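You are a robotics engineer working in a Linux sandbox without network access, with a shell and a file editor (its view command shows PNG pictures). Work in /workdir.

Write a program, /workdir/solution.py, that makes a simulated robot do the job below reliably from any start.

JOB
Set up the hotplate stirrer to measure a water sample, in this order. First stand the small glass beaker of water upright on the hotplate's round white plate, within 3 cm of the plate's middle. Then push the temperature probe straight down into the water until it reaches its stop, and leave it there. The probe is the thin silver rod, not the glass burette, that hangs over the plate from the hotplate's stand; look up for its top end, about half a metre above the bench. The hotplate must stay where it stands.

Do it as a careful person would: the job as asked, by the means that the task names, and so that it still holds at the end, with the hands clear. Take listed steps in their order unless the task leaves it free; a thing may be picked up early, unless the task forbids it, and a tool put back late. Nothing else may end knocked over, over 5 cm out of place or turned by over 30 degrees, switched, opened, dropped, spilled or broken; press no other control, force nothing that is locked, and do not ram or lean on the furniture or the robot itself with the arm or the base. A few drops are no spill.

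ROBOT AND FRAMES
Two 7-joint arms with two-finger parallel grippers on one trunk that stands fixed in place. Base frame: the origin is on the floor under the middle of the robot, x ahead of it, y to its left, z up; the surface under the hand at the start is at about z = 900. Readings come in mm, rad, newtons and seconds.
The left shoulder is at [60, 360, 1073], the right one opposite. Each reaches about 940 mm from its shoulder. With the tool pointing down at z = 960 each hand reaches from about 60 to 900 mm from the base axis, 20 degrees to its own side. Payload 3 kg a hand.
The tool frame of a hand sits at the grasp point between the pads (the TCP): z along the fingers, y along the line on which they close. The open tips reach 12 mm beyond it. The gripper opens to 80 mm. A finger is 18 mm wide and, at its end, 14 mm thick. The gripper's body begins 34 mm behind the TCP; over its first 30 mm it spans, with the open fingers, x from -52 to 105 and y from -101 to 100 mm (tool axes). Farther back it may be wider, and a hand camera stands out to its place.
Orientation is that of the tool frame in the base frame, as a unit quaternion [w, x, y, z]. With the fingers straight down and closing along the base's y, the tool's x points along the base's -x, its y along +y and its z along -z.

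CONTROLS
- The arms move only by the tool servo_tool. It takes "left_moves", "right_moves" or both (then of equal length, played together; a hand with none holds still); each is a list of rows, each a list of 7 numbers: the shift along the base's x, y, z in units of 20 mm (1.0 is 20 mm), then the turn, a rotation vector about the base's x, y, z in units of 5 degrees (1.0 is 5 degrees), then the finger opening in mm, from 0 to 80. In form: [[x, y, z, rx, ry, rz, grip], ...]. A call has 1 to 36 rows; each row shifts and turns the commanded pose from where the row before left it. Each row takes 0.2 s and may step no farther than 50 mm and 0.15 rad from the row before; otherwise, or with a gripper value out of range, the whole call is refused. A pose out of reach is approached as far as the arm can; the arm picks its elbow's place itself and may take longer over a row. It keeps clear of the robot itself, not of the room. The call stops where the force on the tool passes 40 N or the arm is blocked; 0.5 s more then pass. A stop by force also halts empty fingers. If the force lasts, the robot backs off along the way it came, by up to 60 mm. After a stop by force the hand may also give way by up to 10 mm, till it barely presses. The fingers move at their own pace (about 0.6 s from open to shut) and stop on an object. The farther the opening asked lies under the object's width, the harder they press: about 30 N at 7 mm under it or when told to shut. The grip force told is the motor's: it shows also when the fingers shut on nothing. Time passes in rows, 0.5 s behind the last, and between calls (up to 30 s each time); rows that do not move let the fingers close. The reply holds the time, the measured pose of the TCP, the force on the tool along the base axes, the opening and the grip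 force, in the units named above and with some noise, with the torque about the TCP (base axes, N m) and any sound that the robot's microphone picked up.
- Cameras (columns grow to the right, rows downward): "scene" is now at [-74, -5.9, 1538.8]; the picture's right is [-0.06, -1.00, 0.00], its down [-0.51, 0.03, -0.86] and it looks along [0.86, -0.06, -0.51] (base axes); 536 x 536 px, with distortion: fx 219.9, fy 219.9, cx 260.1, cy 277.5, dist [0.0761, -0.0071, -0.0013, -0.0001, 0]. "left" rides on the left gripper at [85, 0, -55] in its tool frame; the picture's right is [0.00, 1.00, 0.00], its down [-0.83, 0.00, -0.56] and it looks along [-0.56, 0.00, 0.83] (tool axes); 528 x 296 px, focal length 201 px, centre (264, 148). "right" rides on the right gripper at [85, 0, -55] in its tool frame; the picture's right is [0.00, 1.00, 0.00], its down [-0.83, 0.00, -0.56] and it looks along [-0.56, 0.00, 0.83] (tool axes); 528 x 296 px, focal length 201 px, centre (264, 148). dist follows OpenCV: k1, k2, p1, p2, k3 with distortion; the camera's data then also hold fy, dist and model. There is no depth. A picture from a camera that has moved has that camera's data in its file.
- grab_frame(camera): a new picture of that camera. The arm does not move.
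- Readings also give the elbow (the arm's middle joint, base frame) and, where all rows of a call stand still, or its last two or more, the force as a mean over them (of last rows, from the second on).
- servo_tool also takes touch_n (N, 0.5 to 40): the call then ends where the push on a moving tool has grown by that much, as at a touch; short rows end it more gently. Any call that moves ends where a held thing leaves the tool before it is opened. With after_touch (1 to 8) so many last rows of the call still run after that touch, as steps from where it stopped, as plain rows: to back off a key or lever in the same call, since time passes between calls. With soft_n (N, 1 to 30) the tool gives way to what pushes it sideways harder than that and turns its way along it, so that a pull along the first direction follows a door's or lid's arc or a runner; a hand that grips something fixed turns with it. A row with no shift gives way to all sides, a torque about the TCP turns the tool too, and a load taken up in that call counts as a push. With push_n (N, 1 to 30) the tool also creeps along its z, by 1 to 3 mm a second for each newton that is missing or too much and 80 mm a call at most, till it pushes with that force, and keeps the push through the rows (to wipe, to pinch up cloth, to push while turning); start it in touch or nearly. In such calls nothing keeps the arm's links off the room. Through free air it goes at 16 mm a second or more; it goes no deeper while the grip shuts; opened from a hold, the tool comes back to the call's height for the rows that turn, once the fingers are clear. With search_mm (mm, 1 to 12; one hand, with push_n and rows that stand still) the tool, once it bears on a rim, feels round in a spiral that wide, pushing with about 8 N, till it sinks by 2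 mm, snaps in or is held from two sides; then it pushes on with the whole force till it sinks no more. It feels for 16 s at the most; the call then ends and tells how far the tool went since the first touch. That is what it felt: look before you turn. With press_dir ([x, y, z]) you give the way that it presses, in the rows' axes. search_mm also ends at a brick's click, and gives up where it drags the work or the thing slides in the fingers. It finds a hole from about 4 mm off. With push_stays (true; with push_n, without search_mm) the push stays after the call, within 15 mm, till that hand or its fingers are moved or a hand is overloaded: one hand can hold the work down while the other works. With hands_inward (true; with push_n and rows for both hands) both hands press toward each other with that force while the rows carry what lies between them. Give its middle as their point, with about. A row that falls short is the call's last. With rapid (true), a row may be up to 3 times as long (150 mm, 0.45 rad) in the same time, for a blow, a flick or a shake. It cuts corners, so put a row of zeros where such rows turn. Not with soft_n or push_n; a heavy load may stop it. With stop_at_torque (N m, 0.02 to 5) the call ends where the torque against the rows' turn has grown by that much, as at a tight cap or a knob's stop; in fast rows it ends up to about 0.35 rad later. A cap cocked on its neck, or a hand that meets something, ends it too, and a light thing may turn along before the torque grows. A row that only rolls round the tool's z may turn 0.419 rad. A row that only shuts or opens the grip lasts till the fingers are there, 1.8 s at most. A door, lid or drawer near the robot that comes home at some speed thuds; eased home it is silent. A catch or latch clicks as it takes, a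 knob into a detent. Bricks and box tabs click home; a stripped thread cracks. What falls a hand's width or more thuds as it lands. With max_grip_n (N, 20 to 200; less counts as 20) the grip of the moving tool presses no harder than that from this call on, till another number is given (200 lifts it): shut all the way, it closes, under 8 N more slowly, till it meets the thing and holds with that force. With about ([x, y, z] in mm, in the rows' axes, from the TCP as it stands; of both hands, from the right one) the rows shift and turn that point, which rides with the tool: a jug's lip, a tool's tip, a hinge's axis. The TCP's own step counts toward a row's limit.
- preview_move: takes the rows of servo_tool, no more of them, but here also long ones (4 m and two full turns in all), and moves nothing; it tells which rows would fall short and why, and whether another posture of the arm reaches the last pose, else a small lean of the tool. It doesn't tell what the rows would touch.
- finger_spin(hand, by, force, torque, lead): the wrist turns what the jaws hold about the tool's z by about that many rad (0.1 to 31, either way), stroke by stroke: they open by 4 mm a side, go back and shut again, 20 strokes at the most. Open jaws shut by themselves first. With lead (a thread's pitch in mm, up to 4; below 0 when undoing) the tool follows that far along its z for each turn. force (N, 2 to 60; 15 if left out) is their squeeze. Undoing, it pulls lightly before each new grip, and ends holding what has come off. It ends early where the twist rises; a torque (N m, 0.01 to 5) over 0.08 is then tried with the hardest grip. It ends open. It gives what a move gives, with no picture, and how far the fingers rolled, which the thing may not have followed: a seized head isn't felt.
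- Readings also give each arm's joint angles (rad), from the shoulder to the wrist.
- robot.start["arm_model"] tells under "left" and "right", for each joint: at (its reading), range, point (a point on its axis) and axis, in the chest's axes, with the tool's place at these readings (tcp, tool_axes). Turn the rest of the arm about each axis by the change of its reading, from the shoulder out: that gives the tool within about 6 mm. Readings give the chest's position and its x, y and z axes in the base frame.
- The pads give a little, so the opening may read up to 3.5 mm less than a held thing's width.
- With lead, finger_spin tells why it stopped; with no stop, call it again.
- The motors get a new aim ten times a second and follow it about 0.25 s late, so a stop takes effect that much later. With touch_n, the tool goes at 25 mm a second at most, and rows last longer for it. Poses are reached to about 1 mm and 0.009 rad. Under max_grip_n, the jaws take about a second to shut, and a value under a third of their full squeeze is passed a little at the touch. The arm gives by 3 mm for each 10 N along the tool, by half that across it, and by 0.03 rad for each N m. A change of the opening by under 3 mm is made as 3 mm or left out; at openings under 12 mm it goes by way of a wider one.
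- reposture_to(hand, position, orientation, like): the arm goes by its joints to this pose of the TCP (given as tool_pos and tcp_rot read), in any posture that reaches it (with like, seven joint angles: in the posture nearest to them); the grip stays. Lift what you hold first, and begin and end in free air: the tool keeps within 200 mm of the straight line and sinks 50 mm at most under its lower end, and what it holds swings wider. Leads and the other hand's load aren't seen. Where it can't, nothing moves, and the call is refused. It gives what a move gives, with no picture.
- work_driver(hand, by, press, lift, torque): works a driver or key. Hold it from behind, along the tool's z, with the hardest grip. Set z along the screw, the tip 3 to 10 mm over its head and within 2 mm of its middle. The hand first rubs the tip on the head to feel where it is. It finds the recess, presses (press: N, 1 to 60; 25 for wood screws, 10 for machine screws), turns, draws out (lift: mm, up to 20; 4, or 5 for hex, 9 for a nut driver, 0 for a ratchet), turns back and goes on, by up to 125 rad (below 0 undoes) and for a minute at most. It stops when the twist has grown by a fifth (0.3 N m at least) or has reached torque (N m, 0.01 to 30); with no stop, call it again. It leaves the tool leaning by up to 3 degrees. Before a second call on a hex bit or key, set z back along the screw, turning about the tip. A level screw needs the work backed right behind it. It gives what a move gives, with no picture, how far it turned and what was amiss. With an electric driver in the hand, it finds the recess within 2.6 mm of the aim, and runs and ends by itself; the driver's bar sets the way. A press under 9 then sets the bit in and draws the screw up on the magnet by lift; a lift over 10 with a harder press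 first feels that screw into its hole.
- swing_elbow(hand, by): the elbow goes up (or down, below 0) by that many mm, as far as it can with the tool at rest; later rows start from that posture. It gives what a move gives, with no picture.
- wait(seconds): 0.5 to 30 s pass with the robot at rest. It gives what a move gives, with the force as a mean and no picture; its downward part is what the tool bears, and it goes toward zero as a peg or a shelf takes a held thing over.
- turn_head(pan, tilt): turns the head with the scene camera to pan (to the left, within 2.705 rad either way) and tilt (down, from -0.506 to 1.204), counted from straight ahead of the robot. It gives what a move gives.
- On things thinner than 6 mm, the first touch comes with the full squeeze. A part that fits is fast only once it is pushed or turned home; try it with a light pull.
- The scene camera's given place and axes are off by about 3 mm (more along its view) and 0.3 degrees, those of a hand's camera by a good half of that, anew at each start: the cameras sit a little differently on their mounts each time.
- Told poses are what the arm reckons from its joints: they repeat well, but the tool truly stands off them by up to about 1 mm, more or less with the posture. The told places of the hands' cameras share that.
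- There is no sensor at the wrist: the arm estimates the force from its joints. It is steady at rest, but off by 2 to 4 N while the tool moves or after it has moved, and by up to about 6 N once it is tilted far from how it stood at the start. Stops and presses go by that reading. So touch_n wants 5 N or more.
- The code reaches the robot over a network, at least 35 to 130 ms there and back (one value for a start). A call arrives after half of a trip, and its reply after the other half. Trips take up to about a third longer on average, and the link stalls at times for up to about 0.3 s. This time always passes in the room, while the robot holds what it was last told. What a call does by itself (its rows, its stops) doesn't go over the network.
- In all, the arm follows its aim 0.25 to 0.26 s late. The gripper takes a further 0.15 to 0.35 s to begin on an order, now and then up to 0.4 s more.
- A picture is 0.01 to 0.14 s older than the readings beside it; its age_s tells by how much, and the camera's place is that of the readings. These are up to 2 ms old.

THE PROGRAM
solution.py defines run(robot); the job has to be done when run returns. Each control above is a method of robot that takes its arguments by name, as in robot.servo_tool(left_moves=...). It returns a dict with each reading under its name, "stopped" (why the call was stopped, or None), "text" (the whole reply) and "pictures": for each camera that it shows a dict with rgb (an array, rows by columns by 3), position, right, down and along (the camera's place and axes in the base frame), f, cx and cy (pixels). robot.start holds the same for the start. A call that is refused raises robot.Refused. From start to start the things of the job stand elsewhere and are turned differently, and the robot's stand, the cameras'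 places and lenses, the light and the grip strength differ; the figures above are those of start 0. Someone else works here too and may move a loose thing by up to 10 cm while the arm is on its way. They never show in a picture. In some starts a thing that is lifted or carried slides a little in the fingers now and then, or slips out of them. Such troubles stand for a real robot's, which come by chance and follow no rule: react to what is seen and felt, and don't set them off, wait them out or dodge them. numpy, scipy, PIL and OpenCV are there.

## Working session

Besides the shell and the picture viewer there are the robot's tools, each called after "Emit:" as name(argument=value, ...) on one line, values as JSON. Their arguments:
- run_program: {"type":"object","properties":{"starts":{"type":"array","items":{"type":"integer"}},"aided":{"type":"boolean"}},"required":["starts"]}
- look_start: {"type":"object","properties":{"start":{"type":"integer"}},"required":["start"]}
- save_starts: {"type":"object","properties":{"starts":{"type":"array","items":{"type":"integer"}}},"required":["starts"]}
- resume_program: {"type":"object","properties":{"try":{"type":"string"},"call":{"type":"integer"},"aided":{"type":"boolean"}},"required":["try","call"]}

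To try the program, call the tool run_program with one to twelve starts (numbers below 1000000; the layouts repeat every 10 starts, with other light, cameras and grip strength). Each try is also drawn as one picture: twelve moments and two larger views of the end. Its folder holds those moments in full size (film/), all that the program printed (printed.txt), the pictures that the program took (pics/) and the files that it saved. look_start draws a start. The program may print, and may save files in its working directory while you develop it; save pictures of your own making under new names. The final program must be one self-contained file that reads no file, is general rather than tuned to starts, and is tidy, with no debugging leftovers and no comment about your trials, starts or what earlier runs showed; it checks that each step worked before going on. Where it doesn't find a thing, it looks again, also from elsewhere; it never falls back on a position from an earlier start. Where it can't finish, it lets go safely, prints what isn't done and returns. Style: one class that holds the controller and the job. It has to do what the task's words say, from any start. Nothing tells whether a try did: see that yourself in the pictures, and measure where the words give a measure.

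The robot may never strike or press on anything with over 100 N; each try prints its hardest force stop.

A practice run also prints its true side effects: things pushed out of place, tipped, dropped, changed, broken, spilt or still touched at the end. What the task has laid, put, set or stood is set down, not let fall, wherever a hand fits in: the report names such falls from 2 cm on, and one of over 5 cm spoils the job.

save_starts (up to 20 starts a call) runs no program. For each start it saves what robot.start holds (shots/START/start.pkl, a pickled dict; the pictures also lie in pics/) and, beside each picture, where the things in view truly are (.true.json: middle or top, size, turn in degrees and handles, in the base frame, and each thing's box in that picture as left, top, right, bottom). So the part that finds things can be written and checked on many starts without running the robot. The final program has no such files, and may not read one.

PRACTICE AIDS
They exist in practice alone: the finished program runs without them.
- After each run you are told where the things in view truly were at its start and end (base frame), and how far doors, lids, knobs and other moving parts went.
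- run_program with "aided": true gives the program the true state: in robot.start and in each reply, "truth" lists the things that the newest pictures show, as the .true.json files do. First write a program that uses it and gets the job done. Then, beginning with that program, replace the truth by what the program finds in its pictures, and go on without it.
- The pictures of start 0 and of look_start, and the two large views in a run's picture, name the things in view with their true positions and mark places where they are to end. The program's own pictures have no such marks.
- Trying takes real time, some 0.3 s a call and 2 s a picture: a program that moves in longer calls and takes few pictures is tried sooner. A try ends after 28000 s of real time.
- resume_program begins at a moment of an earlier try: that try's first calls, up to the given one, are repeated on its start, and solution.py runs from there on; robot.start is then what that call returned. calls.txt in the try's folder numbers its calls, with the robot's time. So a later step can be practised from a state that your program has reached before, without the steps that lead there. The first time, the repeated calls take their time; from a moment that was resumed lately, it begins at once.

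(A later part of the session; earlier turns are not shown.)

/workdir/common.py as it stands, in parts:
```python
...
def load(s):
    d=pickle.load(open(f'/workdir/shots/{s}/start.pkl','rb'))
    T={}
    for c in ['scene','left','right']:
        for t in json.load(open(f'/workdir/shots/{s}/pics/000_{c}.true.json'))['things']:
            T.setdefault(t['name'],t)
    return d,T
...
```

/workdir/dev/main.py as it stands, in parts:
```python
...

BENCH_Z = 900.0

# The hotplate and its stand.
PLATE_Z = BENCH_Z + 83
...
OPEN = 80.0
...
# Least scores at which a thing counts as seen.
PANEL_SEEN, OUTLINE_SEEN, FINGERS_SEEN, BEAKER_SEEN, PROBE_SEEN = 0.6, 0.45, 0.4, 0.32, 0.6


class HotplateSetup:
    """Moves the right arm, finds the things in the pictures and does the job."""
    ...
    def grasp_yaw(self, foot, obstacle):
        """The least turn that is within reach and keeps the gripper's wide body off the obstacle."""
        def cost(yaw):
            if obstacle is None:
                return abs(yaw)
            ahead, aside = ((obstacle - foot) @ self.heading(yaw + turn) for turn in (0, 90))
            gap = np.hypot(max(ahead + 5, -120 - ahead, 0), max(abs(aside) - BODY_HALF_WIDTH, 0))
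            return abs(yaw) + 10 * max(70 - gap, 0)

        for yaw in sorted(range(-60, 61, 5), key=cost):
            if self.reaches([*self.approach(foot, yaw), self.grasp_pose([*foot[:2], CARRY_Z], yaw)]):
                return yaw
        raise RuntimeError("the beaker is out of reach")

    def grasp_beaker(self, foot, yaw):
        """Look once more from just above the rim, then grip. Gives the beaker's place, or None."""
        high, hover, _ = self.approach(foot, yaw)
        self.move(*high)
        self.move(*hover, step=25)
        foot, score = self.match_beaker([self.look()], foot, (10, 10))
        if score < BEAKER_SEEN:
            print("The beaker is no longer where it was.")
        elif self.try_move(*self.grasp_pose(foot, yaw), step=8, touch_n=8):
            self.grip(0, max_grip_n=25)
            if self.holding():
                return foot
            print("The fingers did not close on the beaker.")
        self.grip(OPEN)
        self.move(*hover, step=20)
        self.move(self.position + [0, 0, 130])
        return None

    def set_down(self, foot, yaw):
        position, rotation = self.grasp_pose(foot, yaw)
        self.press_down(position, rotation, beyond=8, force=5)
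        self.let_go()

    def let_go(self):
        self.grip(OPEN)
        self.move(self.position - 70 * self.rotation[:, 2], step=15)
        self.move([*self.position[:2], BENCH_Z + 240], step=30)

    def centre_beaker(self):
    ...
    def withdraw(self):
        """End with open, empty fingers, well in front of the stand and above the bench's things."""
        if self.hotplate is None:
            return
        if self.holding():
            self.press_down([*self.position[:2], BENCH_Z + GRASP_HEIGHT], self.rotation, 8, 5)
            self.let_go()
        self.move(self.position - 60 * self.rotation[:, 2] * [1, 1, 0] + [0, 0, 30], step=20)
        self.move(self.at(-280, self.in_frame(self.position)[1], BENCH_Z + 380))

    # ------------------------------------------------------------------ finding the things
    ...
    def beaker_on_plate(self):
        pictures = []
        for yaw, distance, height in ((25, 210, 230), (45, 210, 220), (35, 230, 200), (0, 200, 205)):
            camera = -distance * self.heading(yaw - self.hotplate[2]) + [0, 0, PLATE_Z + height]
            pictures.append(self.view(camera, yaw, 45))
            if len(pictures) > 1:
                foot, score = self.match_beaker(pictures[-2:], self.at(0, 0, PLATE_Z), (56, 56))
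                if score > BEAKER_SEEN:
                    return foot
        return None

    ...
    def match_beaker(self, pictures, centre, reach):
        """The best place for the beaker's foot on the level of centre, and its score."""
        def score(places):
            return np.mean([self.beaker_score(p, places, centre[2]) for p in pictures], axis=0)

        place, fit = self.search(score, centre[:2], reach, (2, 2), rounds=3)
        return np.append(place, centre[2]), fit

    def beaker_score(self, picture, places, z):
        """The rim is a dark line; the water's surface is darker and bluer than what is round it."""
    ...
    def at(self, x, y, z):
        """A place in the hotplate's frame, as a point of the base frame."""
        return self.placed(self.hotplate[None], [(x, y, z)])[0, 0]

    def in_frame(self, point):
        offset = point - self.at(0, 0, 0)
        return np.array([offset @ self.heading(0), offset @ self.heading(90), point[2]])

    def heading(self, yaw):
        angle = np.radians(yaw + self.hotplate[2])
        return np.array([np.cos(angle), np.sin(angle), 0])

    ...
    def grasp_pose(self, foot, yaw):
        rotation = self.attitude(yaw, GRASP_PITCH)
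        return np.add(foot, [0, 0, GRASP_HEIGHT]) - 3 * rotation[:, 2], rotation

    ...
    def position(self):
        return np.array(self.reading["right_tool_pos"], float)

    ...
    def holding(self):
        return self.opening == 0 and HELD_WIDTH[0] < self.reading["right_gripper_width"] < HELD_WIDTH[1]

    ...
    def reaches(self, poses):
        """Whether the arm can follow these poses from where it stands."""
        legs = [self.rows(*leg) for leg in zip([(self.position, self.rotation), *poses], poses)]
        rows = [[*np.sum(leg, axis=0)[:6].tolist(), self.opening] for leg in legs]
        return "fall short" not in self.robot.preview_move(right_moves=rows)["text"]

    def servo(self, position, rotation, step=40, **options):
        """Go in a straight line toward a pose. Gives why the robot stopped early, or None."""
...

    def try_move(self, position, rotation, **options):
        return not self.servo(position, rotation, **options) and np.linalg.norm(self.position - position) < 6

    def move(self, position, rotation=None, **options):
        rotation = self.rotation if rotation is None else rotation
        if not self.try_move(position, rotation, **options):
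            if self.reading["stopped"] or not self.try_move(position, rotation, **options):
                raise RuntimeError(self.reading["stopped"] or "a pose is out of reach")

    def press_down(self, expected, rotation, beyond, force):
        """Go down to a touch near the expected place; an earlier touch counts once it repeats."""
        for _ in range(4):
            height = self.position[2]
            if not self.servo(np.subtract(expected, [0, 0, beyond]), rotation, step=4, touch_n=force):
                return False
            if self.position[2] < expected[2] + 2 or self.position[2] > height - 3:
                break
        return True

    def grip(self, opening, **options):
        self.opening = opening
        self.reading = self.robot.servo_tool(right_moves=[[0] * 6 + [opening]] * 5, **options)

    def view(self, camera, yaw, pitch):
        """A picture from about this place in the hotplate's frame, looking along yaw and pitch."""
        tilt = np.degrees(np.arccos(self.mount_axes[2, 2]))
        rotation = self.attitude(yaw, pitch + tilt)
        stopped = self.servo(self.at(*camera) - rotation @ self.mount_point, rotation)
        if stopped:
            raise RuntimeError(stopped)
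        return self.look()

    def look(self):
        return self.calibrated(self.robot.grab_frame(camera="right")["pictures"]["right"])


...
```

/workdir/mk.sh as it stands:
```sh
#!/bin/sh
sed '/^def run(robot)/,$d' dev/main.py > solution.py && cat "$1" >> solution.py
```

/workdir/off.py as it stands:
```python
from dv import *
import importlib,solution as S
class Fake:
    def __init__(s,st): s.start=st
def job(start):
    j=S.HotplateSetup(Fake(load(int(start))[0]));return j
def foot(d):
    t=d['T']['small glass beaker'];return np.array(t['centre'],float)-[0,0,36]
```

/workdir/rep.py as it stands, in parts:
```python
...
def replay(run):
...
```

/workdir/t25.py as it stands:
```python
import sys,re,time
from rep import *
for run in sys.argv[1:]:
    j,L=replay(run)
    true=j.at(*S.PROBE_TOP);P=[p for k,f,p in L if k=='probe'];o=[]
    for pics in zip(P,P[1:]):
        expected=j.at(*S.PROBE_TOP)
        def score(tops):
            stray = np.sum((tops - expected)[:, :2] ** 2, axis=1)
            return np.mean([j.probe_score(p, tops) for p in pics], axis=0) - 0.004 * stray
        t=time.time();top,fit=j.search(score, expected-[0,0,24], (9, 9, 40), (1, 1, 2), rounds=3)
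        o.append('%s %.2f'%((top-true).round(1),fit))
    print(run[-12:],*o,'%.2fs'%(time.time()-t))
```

View /workdir/pics/a.png

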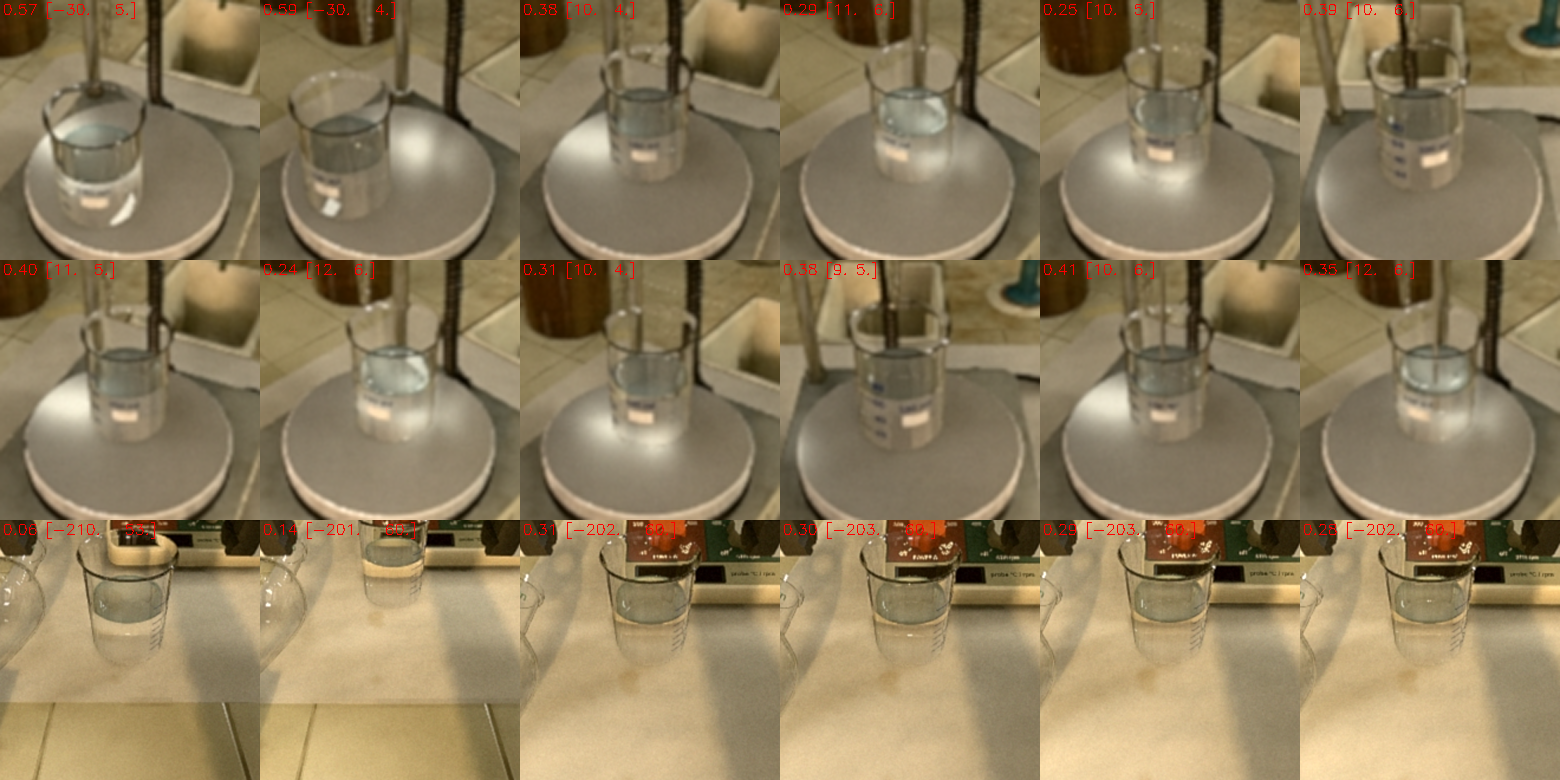

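```bash
cd /workdir && cat > t27.py <<'E'
import sys,pickle
from rep import *
D=[]
for run in sorted(glob.glob('runs/01[1258]_*')):
    j,L=replay(run)
    for k,f,p in L:
        if k in('plate','hover','bench'):D.append((run,k,f,{a:b for a,b in p.items()},j.hotplate))
j,L=replay('runs/016_start109')
for k,f,p in L:
    if k!='start':D.append(('runs/016_start109','empty',f,p,j.hotplate))
# label by agreement
out=[]
for i,(run,k,f,p,hp) in enumerate(D):
    j.hotplate=hp
    if k=='plate':ft,v=j.match_beaker([p],j.at(-8,6,983),(30,8))
    elif k=='bench':
        ft,v=j.match_beaker([p],j.at(-270,0,900),(130,180))
        if '015' in run: k='plate';ft,v=j.match_beaker([p],j.at(11,8,983),(3,3))
        elif v<0.4:ft=None
        else:last=ft
    elif k=='hover':
        ft,v=j.match_beaker([p],last,(3,3))
    else: ft,v=None,0
    out.append(dict(run=run,kind=k,file=f,pic=p,hp=hp,foot=ft,v=v))
pickle.dump(out,open('dev/beakers.pkl','wb'))
import collections;print(collections.Counter((o['kind'],o['foot'] is None) for o in out))
E
python3 t27.py; cat > t28.py <<'E'
import pickle,itertools
from rep import *
D=pickle.load(open('dev/beakers.pkl','rb'));j=job(0)
def grid(c,r,s=1.5):
    g=np.stack(np.meshgrid(np.arange(-r,r+.1,s),np.arange(-r,r+.1,s)),-1).reshape(-1,2);return g+c[:2]
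def sc(p,g,z):return np.concatenate([j.beaker_score(p,g[i:i+4000],z) for i in range(0,len(g),4000)])
T=[];F=[];F2=[]
for d in D:
    if d['kind']!='hover':continue
    j.hotplate=d['hp'];p=d['pic']
    aim=p['position']+118*np.array([*p['along'][:2],0])/np.linalg.norm(p['along'][:2])
    g=grid(aim,45);s=sc(p,g,900.);dist=np.linalg.norm(g-d['foot'][:2],axis=1)
    near=np.linalg.norm(aim[:2]-d['foot'][:2])<22
    if near:T.append(round(d['v'],2));F.append(round(s[dist>10].max(),2))
    else:
        da=np.linalg.norm(g-aim[:2],axis=1);F2.append(round(s[da<16].max(),2))
print('hover true',sorted(T));print('false wide',sorted(F));print('false narrow when moved',sorted(F2))
E_=[d for d in D if d['kind']=='empty'];j.hotplate=E_[0]['hp'];g=grid(j.at(0,0,983),56,1)
S_=[sc(d['pic'],g,983.) for d in E_]
for n in(1,2,3,4):print('empty mean of',n,round(max(np.mean([S_[i] for i in c],0).max() for c in itertools.combinations(range(len(S_)),n)),2))
E
python3 t28.py
```

```text
Counter({('plate', False): 124, ('bench', False): 97, ('hover', False): 43, ('empty', True): 11, ('bench', True): 5})
hover true [0.28, 0.29, 0.3, 0.31, 0.33, 0.49, 0.49, 0.5, 0.5, 0.53, 0.54, 0.54, 0.55, 0.55, 0.55, 0.55, 0.56, 0.56, 0.57, 0.57, 0.58, 0.59, 0.59, 0.59, 0.6, 0.6, 0.6, 0.61, 0.61, 0.61, 0.61, 0.61, 0.64, 0.64, 0.66]
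false wide [np.float32(0.08), np.float32(0.09), np.float32(0.09), np.float32(0.1), np.float32(0.1), np.float32(0.1), np.float32(0.1), np.float32(0.1), np.float32(0.11), np.float32(0.11), np.float32(0.11), np.float32(0.12), np.float32(0.12), np.float32(0.12), np.float32(0.13), np.float32(0.13), np.float32(0.13), np.float32(0.13), np.float32(0.13), np.float32(0.14), np.float32(0.14), np.float32(0.14), np.float32(0.15), np.float32(0.15), np.float32(0.16), np.float32(0.17), np.float32(0.17), np.float32(0.17), np.float32(0.17), np.float32(0.18), np.float32(0.23), np.float32(0.25), np.float32(0.25), np.float32(0.27), np.float32(0.29)]
false narrow when moved [np.float32(-0.0), np.float32(0.02), np.float32(0.05), np.float32(0.05), np.float32(0.06), np.float32(0.07), np.float32(0.08), np.float32(0.1)]
empty mean of 1 0.22
empty mean of 2 0.17
empty mean of 3 0.14
empty mean of 4 0.12
```

```bash
cd /workdir && cat > t29.py <<'E'
import pickle,itertools
from rep import *
D=pickle.load(open('dev/beakers.pkl','rb'));j=job(0)
rng=np.random.default_rng(0)
import collections
C=collections.Counter();worst=collections.defaultdict(float)
for d in D:
    if d['kind']!='hover':continue
    j.hotplate=d['hp'];p=d['pic']
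    aim=p['position']+118*np.array([*p['along'][:2],0])/np.linalg.norm(p['along'][:2])
    if np.linalg.norm(aim[:2]-d['foot'][:2])>22:continue
    for r in (3,7,14,20,28,36,50):
      for _ in range(6):
        a=rng.uniform(0,6.28);exp=d['foot']+[r*np.cos(a),r*np.sin(a),0]
        f,v=j.match_beaker([p],exp,(24,24))
        ok=v>0.23 and np.linalg.norm(f-exp)<10
        C[r,bool(ok)]+=1
        if ok:worst[r]=max(worst[r],np.linalg.norm(f-d['foot']))
print(sorted(C.items()));print(dict(worst))
E
python3 t29.py; python3 - <<'E'
import sys;sys.path.insert(0,'/workdir')
from rep import *
j,L=replay('runs/018_start11')
tiles=[np.ascontiguousarray(p['rgb'][::-1,::-1]) for k,f,p in L if k in('hover','bench')][4:]
import cv2
cv2.imwrite('/workdir/pics/a.png',np.vstack([np.hstack(tiles[:3]),np.hstack([tiles[3],tiles[4],tiles[4]*0])])[...,::-1])
E
```

```text
[((3, True), 210), ((7, True), 210), ((14, False), 210), ((20, False), 210), ((28, False), 210), ((36, False), 209), ((36, True), 1), ((50, False), 209), ((50, True), 1)]
{3: np.float64(1.0311335270558215), 7: np.float64(0.9637328017906125), 36: np.float64(40.97308757093943), 50: np.float64(41.83731127996592)}
```

View /workdir/pics/a.png

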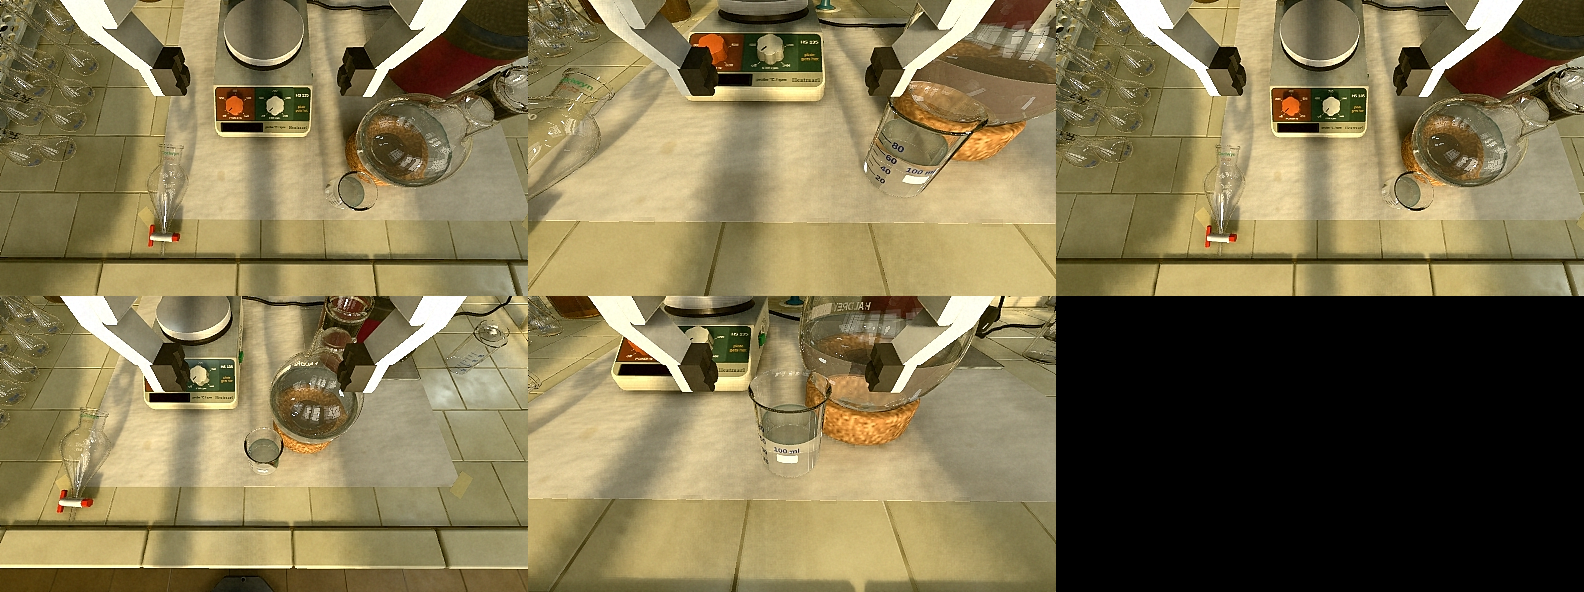

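```bash
cd /workdir && python3 - <<'E'
s=open('dev/main.py').read()
def rep(a,b):
    global s
    assert s.count(a)==1,a
    s=s.replace(a,b)
rep('''BEAKER_SEEN, PROBE_SEEN = 0.6, 0.45, 0.4, 0.32, 0.6
''','''PROBE_SEEN = 0.6, 0.45, 0.4, 0.6
BEAKER_SEEN, BEAKER_CONFIRMED = 0.32, 0.24  # anywhere on the bench, and where it is expected
''')
rep('return abs(yaw) + 10 * max(70 - gap, 0)','return abs(yaw) + 10 * max(80 - gap, 0)')
rep('range(-60, 61, 5)','range(-50, 51, 5)')
a=s.index('        foot, score = self.match_beaker([self.look()]');b=s.index('    def set_down(')
s=s[:a]+'''        seen, score = self.match_beaker([self.look()], foot, (24, 24))
        if score < BEAKER_CONFIRMED or np.linalg.norm(seen - foot) > 10:
            print("The beaker is no longer where it was.")
        elif self.try_move(*self.grasp_pose(seen, yaw), step=8, touch_n=8):
            self.grip(0, max_grip_n=25)
            if self.holding():
                return seen
            print("The fingers did not close on the beaker.")
        self.grip(OPEN)
        self.head_for(*hover, step=20)
        self.head_for([*self.position[:2], CLEAR_Z])
        return None

'''+s[b:]
rep('''        self.move(self.position - 70 * self.rotation[:, 2], step=15)
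        self.move([*self.position[:2], BENCH_Z + 240], step=30)
''','''        self.head_for(self.position - 70 * self.rotation[:, 2], step=15)
        self.head_for([*self.position[:2], CLEAR_Z], step=30)
''')
rep('''BENCH_Z = 900.0
''','''BENCH_Z = 900.0
CLEAR_Z = BENCH_Z + 240  # the fingertips pass over the loose things on the bench
''')
rep('''        self.move(self.position - 60 * self.rotation[:, 2] * [1, 1, 0] + [0, 0, 30], step=20)
        self.move(self.at(-280, self.in_frame(self.position)[1], BENCH_Z + 380))
''','''        self.head_for(self.position - 60 * self.rotation[:, 2] * [1, 1, 0] + [0, 0, 30], step=20)
        self.head_for(self.at(-280, self.in_frame(self.position)[1], BENCH_Z + 380))
''')
rep('((25, 210, 230), (45, 210, 220), (35, 230, 200), (0, 200, 205))','((25, 210, 230), (45, 210, 220), (10, 205, 205), (-15, 215, 225))')
rep('''self.match_beaker(pictures[-2:], self.at(0, 0, PLATE_Z), (56, 56))
                if score > BEAKER_SEEN:''','''self.match_beaker(pictures, self.at(0, 0, PLATE_Z), (56, 56))
                if score > BEAKER_CONFIRMED:''')
a=s.index('    def try_move(');b=s.index('    def press_down(')
s=s[:a]+'''    def try_move(self, position, rotation, **options):
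        return not self.servo(position, rotation, **options) and np.linalg.norm(self.position - position) < 6

    def head_for(self, position, rotation=None, **options):
        """Go through free air as near to a pose as the arm reaches."""
        if self.servo(position, self.rotation if rotation is None else rotation, **options):
            raise RuntimeError(self.reading["stopped"])

    def move(self, position, rotation=None, **options):
        """Go through free air to a pose that has to be reached."""
        rotation = self.rotation if rotation is None else rotation
        for _ in range(2):
            self.head_for(position, rotation, **options)
            if np.linalg.norm(self.position - position) < 6:
                return
        raise RuntimeError("a pose is out of reach")

'''+s[b:]
rep('''        stopped = self.servo(self.at(*camera) - rotation @ self.mount_point, rotation)
        if stopped:
            raise RuntimeError(stopped)
''','''        self.head_for(self.at(*camera) - rotation @ self.mount_point, rotation)
''')
open('dev/main.py','w').write(s)
E
./mk.sh dev/harness.py; python3 -c "import solution"
```

```text
(no output)
```

Emit:
run_program(starts=[10,11,13,15,16])

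```text
start 10: the program ran to its end; ended at 114 s after 84 calls; force stops 0; side effects: none; picture: runs/019_start10/film.png
truly, at the start (base frame, mm): small glass beaker middle [365.0, -55.0, 936.0], turned 82.0 degrees; round hot plate top [613.0, -79.0, 983.0], turned -90.0 degrees; temperature probe middle [630.0, -68.0, 1350.0], slid to 0.0 (shut 0.0, open 108.0); plastic stopper middle [545.0, 433.0, 1109.0], turned -90.0 degrees; burette middle [604.0, -77.0, 1278.0], turned -90.0 degrees; stoppered tube middle [545.0, 433.0, 1007.0], turned -90.0 degrees; burette valve middle [612.0, -96.0, 1150.0], turned to 0.0 degrees (shut 0.0, open 180.0); glass stopper middle [804.0, 303.0, 1097.0], turned -98.0 degrees; nozzle cap middle [519.0, 533.0, 1035.0], turned -40.0 degrees; heating mantle middle [605.0, -412.0, 974.0], turned -90.0 degrees; mantle knob middle [522.0, -453.0, 964.0], turned to 0.0 degrees (shut 0.0, open 270.0); round flask middle [413.0, -281.0, 1017.0], turned 123.0 degrees; glass stopper middle [816.0, 181.0, 1108.0], turned 110.0 degrees; volumetric flask middle [592.0, 359.0, 965.0], turned -8.0 degrees; volumetric flask middle [543.0, 358.0, 966.0], turned -42.0 degrees; volumetric flask middle [592.0, 275.0, 972.0], turned -21.0 degrees
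truly, at the end (base frame, mm): small glass beaker middle [624.0, -69.0, 1019.0], turned 81.0 degrees; round hot plate top [613.0, -78.0, 983.0], turned -90.0 degrees; temperature probe middle [630.0, -68.0, 1242.0], slid to 108.0 (shut 0.0, open 108.0); plastic stopper middle [545.0, 433.0, 1109.0], turned -90.0 degrees; burette middle [604.0, -77.0, 1278.0], turned -90.0 degrees; stoppered tube middle [545.0, 433.0, 1007.0], turned -90.0 degrees; glass stopper middle [804.0, 303.0, 1097.0], turned -98.0 degrees; round flask middle [413.0, -281.0, 1017.0], turned 123.0 degrees; burette valve middle [612.0, -96.0, 1150.0], turned to 0.0 degrees (shut 0.0, open 180.0); nozzle cap middle [519.0, 533.0, 1035.0], turned -40.0 degrees; glass stopper middle [816.0, 181.0, 1108.0], turned 110.0 degrees; volumetric flask middle [592.0, 359.0, 965.0], turned -8.0 degrees; volumetric flask middle [543.0, 358.0, 966.0], turned -42.0 degrees; volumetric flask middle [592.0, 275.0, 972.0], turned -21.0 degrees; stir knob middle [483.0, -97.0, 951.0], turned to 0.0 degrees (shut 0.0, open 270.0); volumetric flask middle [484.0, 351.0, 967.0], turned -16.0 degrees
truly, parts that move: temperature probe slides from 0 (shut) to 108 (open) mm: 0 at the start, 0 to 108 on the way, 108 at the end; burette valve turns from 0 (shut) to 180 (open) degrees: 0 at the start, 0 to 0 on the way, 0 at the end; mantle knob turns from 0 (shut) to 270 (open) degrees: 0 at the start, 0 to 0 on the way, 0 at the end; stir knob turns from 0 (shut) to 270 (open) degrees: 0 at the start, 0 to 0 on the way, 0 at the end; heat knob turns from 0 (shut) to 270 (open) degrees: 0 at the start, 0 to 0 on the way, 0 at the end; hotplate power switch turns from 0 (shut) to 24 (open) degrees: 0 at the start, 0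 to 0 on the way, 0 at the end; pear funnel stopcock turns from 0 (shut) to 90 (open) degrees: 90 at the start, 90 to 90 on the way, 90 at the end; top stirrer drawer unit drawer slides from 0 (shut) to 475 (open) mm: 0 at the start, 0 to 0 on the way, 0 at the end
The plate's middle is at x 612, y -78.
--- moved to (-320, -45) with yaw 0 t 28.2
The beaker is no longer where it was.
found (array([-320.,  -45.]), 0)
The beaker stands 15 mm from the plate's middle and 6 mm from the probe's line.
The finger went 110 mm down from the probe's top.
The beaker stands 15 mm from the plate's middle and 5 mm from the probe's line.
Done: the beaker stands on the plate and the probe is down at its stop.

start 11: the program ran to its end; ended at 121 s after 84 calls; force stops 0; side effects: none; picture: runs/019_start11/film.png
truly, at the start (base frame, mm): small glass beaker middle [560.0, -22.0, 936.0], turned -129.0 degrees; round hot plate top [813.0, 21.0, 983.0], turned -90.0 degrees; temperature probe middle [830.0, 32.0, 1350.0], slid to 0.0 (shut 0.0, open 108.0); plastic stopper middle [745.0, 533.0, 1109.0], turned -90.0 degrees; round flask middle [613.0, -181.0, 1017.0], turned 123.0 degrees; volumetric flask middle [618.0, 376.0, 967.0], turned -3.0 degrees; volumetric flask middle [609.0, 424.0, 969.0], turned -50.0 degrees; mantle knob middle [722.0, -353.0, 964.0], turned to 0.0 degrees (shut 0.0, open 270.0); volumetric flask middle [674.0, 372.0, 969.0], turned -29.0 degrees; stoppered tube middle [745.0, 533.0, 1007.0], turned -90.0 degrees; volumetric flask middle [684.0, 451.0, 967.0], turned -16.0 degrees; volumetric flask middle [727.0, 369.0, 970.0], turned 5.0 degrees; burette middle [804.0, 23.0, 1278.0], turned -90.0 degrees; volumetric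 flask middle [743.0, 458.0, 966.0], turned -42.0 degrees; heating mantle middle [805.0, -312.0, 974.0], turned -90.0 degrees; nozzle cap middle [719.0, 633.0, 1035.0], turned -40.0 degrees
truly, at the end (base frame, mm): small glass beaker middle [826.0, 30.0, 1019.0], turned -129.0 degrees; round hot plate top [813.0, 21.0, 983.0], turned -90.0 degrees; temperature probe middle [830.0, 32.0, 1242.0], slid to 108.0 (shut 0.0, open 108.0); burette middle [804.0, 23.0, 1278.0], turned -90.0 degrees; plastic stopper middle [745.0, 533.0, 1109.0], turned -90.0 degrees; burette valve middle [812.0, 4.0, 1150.0], turned to 0.0 degrees (shut 0.0, open 180.0); round flask middle [613.0, -181.0, 1017.0], turned 123.0 degrees; volumetric flask middle [618.0, 376.0, 967.0], turned -3.0 degrees; volumetric flask middle [609.0, 424.0, 969.0], turned -50.0 degrees; stir knob middle [683.0, 3.0, 951.0], turned to 0.0 degrees (shut 0.0, open 270.0); volumetric flask middle [674.0, 372.0, 969.0], turned -29.0 degrees; stoppered tube middle [745.0, 533.0, 1007.0], turned -90.0 degrees; heat knob middle [683.0, 69.0, 951.0], turned to 0.0 degrees (shut 0.0, open 270.0); volumetric flask middle [684.0, 451.0, 967.0], turned -16.0 degrees; volumetric flask middle [727.0, 369.0, 970.0], turned 5.0 degrees; hotplate power switch middle [748.0, -64.0, 930.0], turned to 0.0 degrees (shut 0.0, open 24.0)
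truly, parts that move: temperature probe slides from 0 (shut) to 108 (open) mm: 0 at the start, 0 to 108 on the way, 108 at the end; mantle knob turns from 0 (shut) to 270 (open) degrees: 0 at the start, 0 to 0 on the way, 0 at the end; burette valve turns from 0 (shut) to 180 (open) degrees: 0 at the start, 0 to 0 on the way, 0 at the end; stir knob turns from 0 (shut) to 270 (open) degrees: 0 at the start, 0 to 0 on the way, 0 at the end; heat knob turns from 0 (shut) to 270 (open) degrees: 0 at the start, 0 to 0 on the way, 0 at the end; hotplate power switch turns from 0 (shut) to 24 (open) degrees: 0 at the start, 0 to 0 on the way, 0 at the end; pear funnel stopcock turns from 0 (shut) to 90 (open) degrees: 90 at the start, 90 to 90 on the way, 90 at the end; top stirrer drawer unit drawer slides from 0 (shut) to 475 (open) mm: 0 at the start, 0 to 0 on the way, 0 at the end
The plate's middle is at x 814, y 22.
--- moved to (-275, -130) with yaw 0 t 30.5
The beaker is no longer where it was.
found (array([-275., -130.]), 0)
The beaker stands 17 mm from the plate's middle and 3 mm from the probe's line.
The finger went 111 mm down from the probe's top.
The beaker stands 17 mm from the plate's middle and 3 mm from the probe's line.
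Done: the beaker stands on the plate and the probe is down at its stop.

start 13: the program ran to its end; ended at 112 s after 83 calls; force stops 0; side effects: none; picture: runs/019_start13/film.png
truly, at the start (base frame, mm): small glass beaker middle [395.0, 58.0, 936.0], turned -103.0 degrees; round hot plate top [663.0, 21.0, 983.0], turned -90.0 degrees; temperature probe middle [680.0, 32.0, 1350.0], slid to 0.0 (shut 0.0, open 108.0); plastic stopper middle [595.0, 533.0, 1109.0], turned -90.0 degrees; mantle knob middle [572.0, -353.0, 964.0], turned to 0.0 degrees (shut 0.0, open 270.0); burette middle [654.0, 23.0, 1278.0], turned -90.0 degrees; stoppered tube middle [595.0, 533.0, 1007.0], turned -90.0 degrees; glass stopper middle [854.0, 403.0, 1097.0], turned -98.0 degrees; heating mantle middle [655.0, -312.0, 974.0], turned -90.0 degrees; volumetric flask middle [577.0, 369.0, 970.0], turned 5.0 degrees; glass stopper middle [866.0, 281.0, 1108.0], turned 110.0 degrees; volumetric flask middle [524.0, 372.0, 969.0], turned -29.0 degrees; volumetric flask middle [642.0, 375.0, 972.0], turned -21.0 degrees; volumetric flask middle [534.0, 451.0, 967.0], turned -16.0 degrees; round flask middle [463.0, -181.0, 1017.0], turned 123.0 degrees; volumetric flask middle [593.0, 458.0, 966.0], turned -42.0 degrees
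truly, at the end (base frame, mm): small glass beaker middle [674.0, 27.0, 1019.0], turned -104.0 degrees; round hot plate top [663.0, 21.0, 983.0], turned -90.0 degrees; temperature probe middle [680.0, 32.0, 1242.0], slid to 108.0 (shut 0.0, open 108.0); plastic stopper middle [595.0, 533.0, 1109.0], turned -90.0 degrees; burette middle [654.0, 23.0, 1278.0], turned -90.0 degrees; round flask middle [463.0, -181.0, 1017.0], turned 123.0 degrees; burette valve middle [662.0, 4.0, 1150.0], turned to 0.0 degrees (shut 0.0, open 180.0); stoppered tube middle [595.0, 533.0, 1007.0], turned -90.0 degrees; glass stopper middle [854.0, 403.0, 1097.0], turned -98.0 degrees; volumetric flask middle [577.0, 369.0, 970.0], turned 5.0 degrees; glass stopper middle [866.0, 281.0, 1108.0], turned 110.0 degrees; volumetric flask middle [524.0, 372.0, 969.0], turned -29.0 degrees; volumetric flask middle [642.0, 375.0, 972.0], turned -21.0 degrees; stir knob middle [533.0, 3.0, 951.0], turned to 0.0 degrees (shut 0.0, open 270.0); volumetric flask middle [534.0, 451.0, 967.0], turned -16.0 degrees; volumetric flask middle [593.0, 458.0, 966.0], turned -42.0 degrees
truly, parts that move: temperature probe slides from 0 (shut) to 108 (open) mm: 0 at the start, 0 to 108 on the way, 108 at the end; mantle knob turns from 0 (shut) to 270 (open) degrees: 0 at the start, 0 to 0 on the way, 0 at the end; burette valve turns from 0 (shut) to 180 (open) degrees: 0 at the start, 0 to 0 on the way, 0 at the end; stir knob turns from 0 (shut) to 270 (open) degrees: 0 at the start, 0 to 0 on the way, 0 at the end; heat knob turns from 0 (shut) to 270 (open) degrees: 0 at the start, 0 to 0 on the way, 0 at the end; hotplate power switch turns from 0 (shut) to 24 (open) degrees: 0 at the start, 0 to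 0 on the way, 0 at the end; pear funnel stopcock turns from 0 (shut) to 90 (open) degrees: 90 at the start, 90 to 90 on the way, 90 at the end; top stirrer drawer unit drawer slides from 0 (shut) to 475 (open) mm: 0 at the start, 0 to 0 on the way, 0 at the end
The plate's middle is at x 662, y 19.
--- moved to (-255, 90) with yaw 0 t 28.6
The beaker is no longer where it was.
found (array([-254.,   90.]), 0)
The beaker stands 14 mm from the plate's middle and 6 mm from the probe's line.
The finger went 113 mm down from the probe's top.
The beaker stands 15 mm from the plate's middle and 5 mm from the probe's line.
Done: the beaker stands on the plate and the probe is down at its stop.

start 15: the program ran to its end; ended at 122 s after 84 calls; force stops 0; side effects: none; picture: runs/019_start15/film.png
truly, at the start (base frame, mm): small glass beaker middle [381.0, 3.0, 936.0], turned -5.0 degrees; round hot plate top [613.0, 21.0, 983.0], turned -90.0 degrees; temperature probe middle [630.0, 32.0, 1350.0], slid to 0.0 (shut 0.0, open 108.0); plastic stopper middle [545.0, 533.0, 1109.0], turned -90.0 degrees; glass stopper middle [804.0, 403.0, 1097.0], turned -98.0 degrees; glass stopper middle [816.0, 281.0, 1108.0], turned 110.0 degrees; burette middle [604.0, 23.0, 1278.0], turned -90.0 degrees; stoppered tube middle [545.0, 533.0, 1007.0], turned -90.0 degrees; mantle knob middle [522.0, -353.0, 964.0], turned to 0.0 degrees (shut 0.0, open 270.0); heating mantle middle [605.0, -312.0, 974.0], turned -90.0 degrees; volumetric flask middle [592.0, 375.0, 972.0], turned -21.0 degrees; volumetric flask middle [527.0, 369.0, 970.0], turned 5.0 degrees; volumetric flask middle [661.0, 372.0, 971.0], turned -47.0 degrees; volumetric flask middle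 [474.0, 372.0, 969.0], turned -29.0 degrees; volumetric flask middle [592.0, 459.0, 965.0], turned -8.0 degrees; volumetric flask middle [543.0, 458.0, 966.0], turned -42.0 degrees
truly, at the end (base frame, mm): small glass beaker middle [625.0, 27.0, 1019.0], turned 5.0 degrees; round hot plate top [613.0, 22.0, 983.0], turned -90.0 degrees; temperature probe middle [630.0, 32.0, 1242.0], slid to 108.0 (shut 0.0, open 108.0); plastic stopper middle [545.0, 533.0, 1109.0], turned -90.0 degrees; burette middle [604.0, 23.0, 1278.0], turned -90.0 degrees; glass stopper middle [804.0, 403.0, 1097.0], turned -98.0 degrees; round flask middle [413.0, -181.0, 1017.0], turned 123.0 degrees; burette valve middle [612.0, 4.0, 1150.0], turned to 0.0 degrees (shut 0.0, open 180.0); glass stopper middle [816.0, 281.0, 1108.0], turned 110.0 degrees; stoppered tube middle [545.0, 533.0, 1007.0], turned -90.0 degrees; volumetric flask middle [592.0, 375.0, 972.0], turned -21.0 degrees; volumetric flask middle [527.0, 369.0, 970.0], turned 5.0 degrees; volumetric flask middle [661.0, 372.0, 971.0], turned -47.0 degrees; stir knob middle [483.0, 3.0, 951.0], turned to 0.0 degrees (shut 0.0, open 270.0); volumetric flask middle [474.0, 372.0, 969.0], turned -29.0 degrees; volumetric flask middle [592.0, 459.0, 965.0], turned -8.0 degrees
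truly, parts that move: temperature probe slides from 0 (shut) to 108 (open) mm: 0 at the start, 0 to 108 on the way, 108 at the end; mantle knob turns from 0 (shut) to 270 (open) degrees: 0 at the start, 0 to 0 on the way, 0 at the end; burette valve turns from 0 (shut) to 180 (open) degrees: 0 at the start, 0 to 0 on the way, 0 at the end; stir knob turns from 0 (shut) to 270 (open) degrees: 0 at the start, 0 to 0 on the way, 0 at the end; heat knob turns from 0 (shut) to 270 (open) degrees: 0 at the start, 0 to 0 on the way, 0 at the end; hotplate power switch turns from 0 (shut) to 24 (open) degrees: 0 at the start, 0 to 0 on the way, 0 at the end; pear funnel stopcock turns from 0 (shut) to 90 (open) degrees: 90 at the start, 90 to 90 on the way, 90 at the end; top stirrer drawer unit drawer slides from 0 (shut) to 475 (open) mm: 0 at the start, 0 to 0 on the way, 0 at the end
The plate's middle is at x 612, y 20.
--- moved to (-210, -98) with yaw -40 t 31.2
The beaker is no longer where it was.
found (array([-208.,  -98.]), -50)
The beaker stands 15 mm from the plate's middle and 5 mm from the probe's line.
The finger went 111 mm down from the probe's top.
The beaker stands 15 mm from the plate's middle and 5 mm from the probe's line.
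Done: the beaker stands on the plate and the probe is down at its stop.

start 16: the program ran to its end; ended at 149 s after 99 calls; force stops 0; side effects: none; picture: runs/019_start16/film.png
truly, at the start (base frame, mm): small glass beaker middle [452.0, 84.0, 936.0], turned -8.0 degrees; round hot plate top [713.0, 21.0, 983.0], turned -90.0 degrees; temperature probe middle [730.0, 32.0, 1350.0], slid to 0.0 (shut 0.0, open 108.0); plastic stopper middle [645.0, 533.0, 1109.0], turned -90.0 degrees; mantle knob middle [622.0, -353.0, 964.0], turned to 0.0 degrees (shut 0.0, open 270.0); stoppered tube middle [645.0, 533.0, 1007.0], turned -90.0 degrees; burette middle [704.0, 23.0, 1278.0], turned -90.0 degrees; volumetric flask middle [574.0, 372.0, 969.0], turned -29.0 degrees; volumetric flask middle [627.0, 369.0, 970.0], turned 5.0 degrees; round flask middle [513.0, -181.0, 1017.0], turned 123.0 degrees; volumetric flask middle [518.0, 376.0, 967.0], turned -3.0 degrees; heating mantle middle [705.0, -312.0, 974.0], turned -90.0 degrees; volumetric flask middle [509.0, 424.0, 969.0], turned -50.0 degrees; volumetric flask middle [584.0, 451.0, 967.0], turned -16.0 degrees; volumetric flask middle [692.0, 375.0, 972.0], turned -21.0 degrees; volumetric flask middle [643.0, 458.0, 966.0], turned -42.0 degrees
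truly, at the end (base frame, mm): small glass beaker middle [727.0, 27.0, 1019.0], turned -13.0 degrees; round hot plate top [713.0, 22.0, 983.0], turned -90.0 degrees; temperature probe middle [730.0, 32.0, 1242.0], slid to 108.0 (shut 0.0, open 108.0); plastic stopper middle [645.0, 533.0, 1109.0], turned -90.0 degrees; burette middle [704.0, 23.0, 1278.0], turned -90.0 degrees; burette valve middle [712.0, 4.0, 1150.0], turned to 0.0 degrees (shut 0.0, open 180.0); round flask middle [513.0, -181.0, 1017.0], turned 123.0 degrees; stoppered tube middle [645.0, 533.0, 1007.0], turned -90.0 degrees; volumetric flask middle [574.0, 372.0, 969.0], turned -29.0 degrees; volumetric flask middle [627.0, 369.0, 970.0], turned 5.0 degrees; volumetric flask middle [518.0, 376.0, 967.0], turned -3.0 degrees; stir knob middle [583.0, 3.0, 951.0], turned to 0.0 degrees (shut 0.0, open 270.0); volumetric flask middle [509.0, 424.0, 969.0], turned -50.0 degrees; volumetric flask middle [584.0, 451.0, 967.0], turned -16.0 degrees; volumetric flask middle [692.0, 375.0, 972.0], turned -21.0 degrees; volumetric flask middle [643.0, 458.0, 966.0], turned -42.0 degrees
truly, parts that move: temperature probe slides from 0 (shut) to 108 (open) mm: 0 at the start, 0 to 108 on the way, 108 at the end; mantle knob turns from 0 (shut) to 270 (open) degrees: 0 at the start, 0 to 0 on the way, 0 at the end; burette valve turns from 0 (shut) to 180 (open) degrees: 0 at the start, 0 to 0 on the way, 0 at the end; stir knob turns from 0 (shut) to 270 (open) degrees: 0 at the start, 0 to 0 on the way, 0 at the end; heat knob turns from 0 (shut) to 270 (open) degrees: 0 at the start, 0 to 0 on the way, 0 at the end; hotplate power switch turns from 0 (shut) to 24 (open) degrees: 0 at the start, 0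 to 0 on the way, 0 at the end; pear funnel stopcock turns from 0 (shut) to 90 (open) degrees: 90 at the start, 90 to 90 on the way, 90 at the end; top stirrer drawer unit drawer slides from 0 (shut) to 475 (open) mm: 0 at the start, 0 to 0 on the way, 0 at the end
The plate's middle is at x 714, y 21.
--- moved to (-208, 60) with yaw 0 t 32.1
The beaker is no longer where it was.
found (array([-208.,   61.]), 0)
The beaker slipped out of the fingers.
found (array([-208.,   61.]), 0)
The beaker stands 16 mm from the plate's middle and 4 mm from the probe's line.
The finger went 110 mm down from the probe's top.
The beaker stands 17 mm from the plate's middle and 4 mm from the probe's line.
Done: the beaker stands on the plate and the probe is down at its stop.
```

```bash
cd /workdir && cp dev/main.py solution.py && python3 t25.py runs/019* runs/018_start1[2-57-9]; cat > dev/harness2.py <<'E'
def run(robot):
    j=HotplateSetup(robot)
    real=j.push_probe;real_press=j.press_down;state={'n':0}
    def push(top):
        state['n']+=1
        print('top',j.in_frame(top).round(1))
        if state['n']==1:
            r=real(top-13*j.heading(68))
        elif state['n']==2:
            j.press_down=lambda e,rot,beyond,force:real_press(e+[0,0,65],rot,0,force)
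            r=real(top);j.press_down=real_press
        else:r=real(top)
        print('stop felt',r);return r
    j.push_probe=push
    j.run()
E
./mk.sh dev/harness2.py
```

```text
/019_start10 [-0.5 -0.5  1.5] 0.86 [0.8 0.  2. ] 0.39 [-4.  1. -3.] 0.29 0.10s
/019_start11 [-0.2  0.5  1.5] 0.94 [-1.2  0.   2. ] 0.42 [  0.8  -1.  -46.5] 0.32 0.10s
/019_start13 [0.  0.2 3. ] 0.82 [-0.2 -0.5 -1.5] 0.67 [ -0.2  -0.5 -23. ] 0.34 0.10s
/019_start15 [-0.2 -0.5  1. ] 0.88 [ -0.5  -0.8 -42. ] 0.38 [-2.8  2.  -2. ] 0.33 0.10s
/019_start16 [-0.5 -0.5  1. ] 0.90 [-0.8 -0.5  0. ] 0.72 [ -1.    1.5 -24.5] 0.37 0.10s
/018_start12 [ 0.5 -0.2 -0.5] 0.90 [ 0.5  0.  -1. ] 0.85 [ 0.5  0.  -3. ] 0.37 0.10s
/018_start13 [-0.5 -1.   2. ] 0.78 [-0.8 -0.2  2.5] 0.59 [-1.   1.2 -5.5] 0.27 0.11s
/018_start14 [0. 0. 0.] 0.96 [-0.5 -0.5 -1. ] 0.76 [ -0.5  -1.5 -25.5] 0.46 0.10s
/018_start15 [-0.2 -1.5  0.5] 0.85 [-1.2 -0.2  0.5] 0.37 [  0.2   0.  -31. ] 0.37 0.10s
/018_start17 [-0.5 -0.8  1.5] 0.89 [-1.5 -1.  -2.5] 0.54 [-1.8  1.5 -4. ] 0.35 0.10s
/018_start18 [0.5 0.  2. ] 0.86 [-1.5  0.  -0.5] 0.61 [ -1.8  -0.5 -30. ] 0.42 0.10s
/018_start19 [ 0.2 -0.2  2.5] 0.89 [  0.5   0.5 -30.5] 0.43 [ 3.  -1.2 -3.5] 0.29 0.10s
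```

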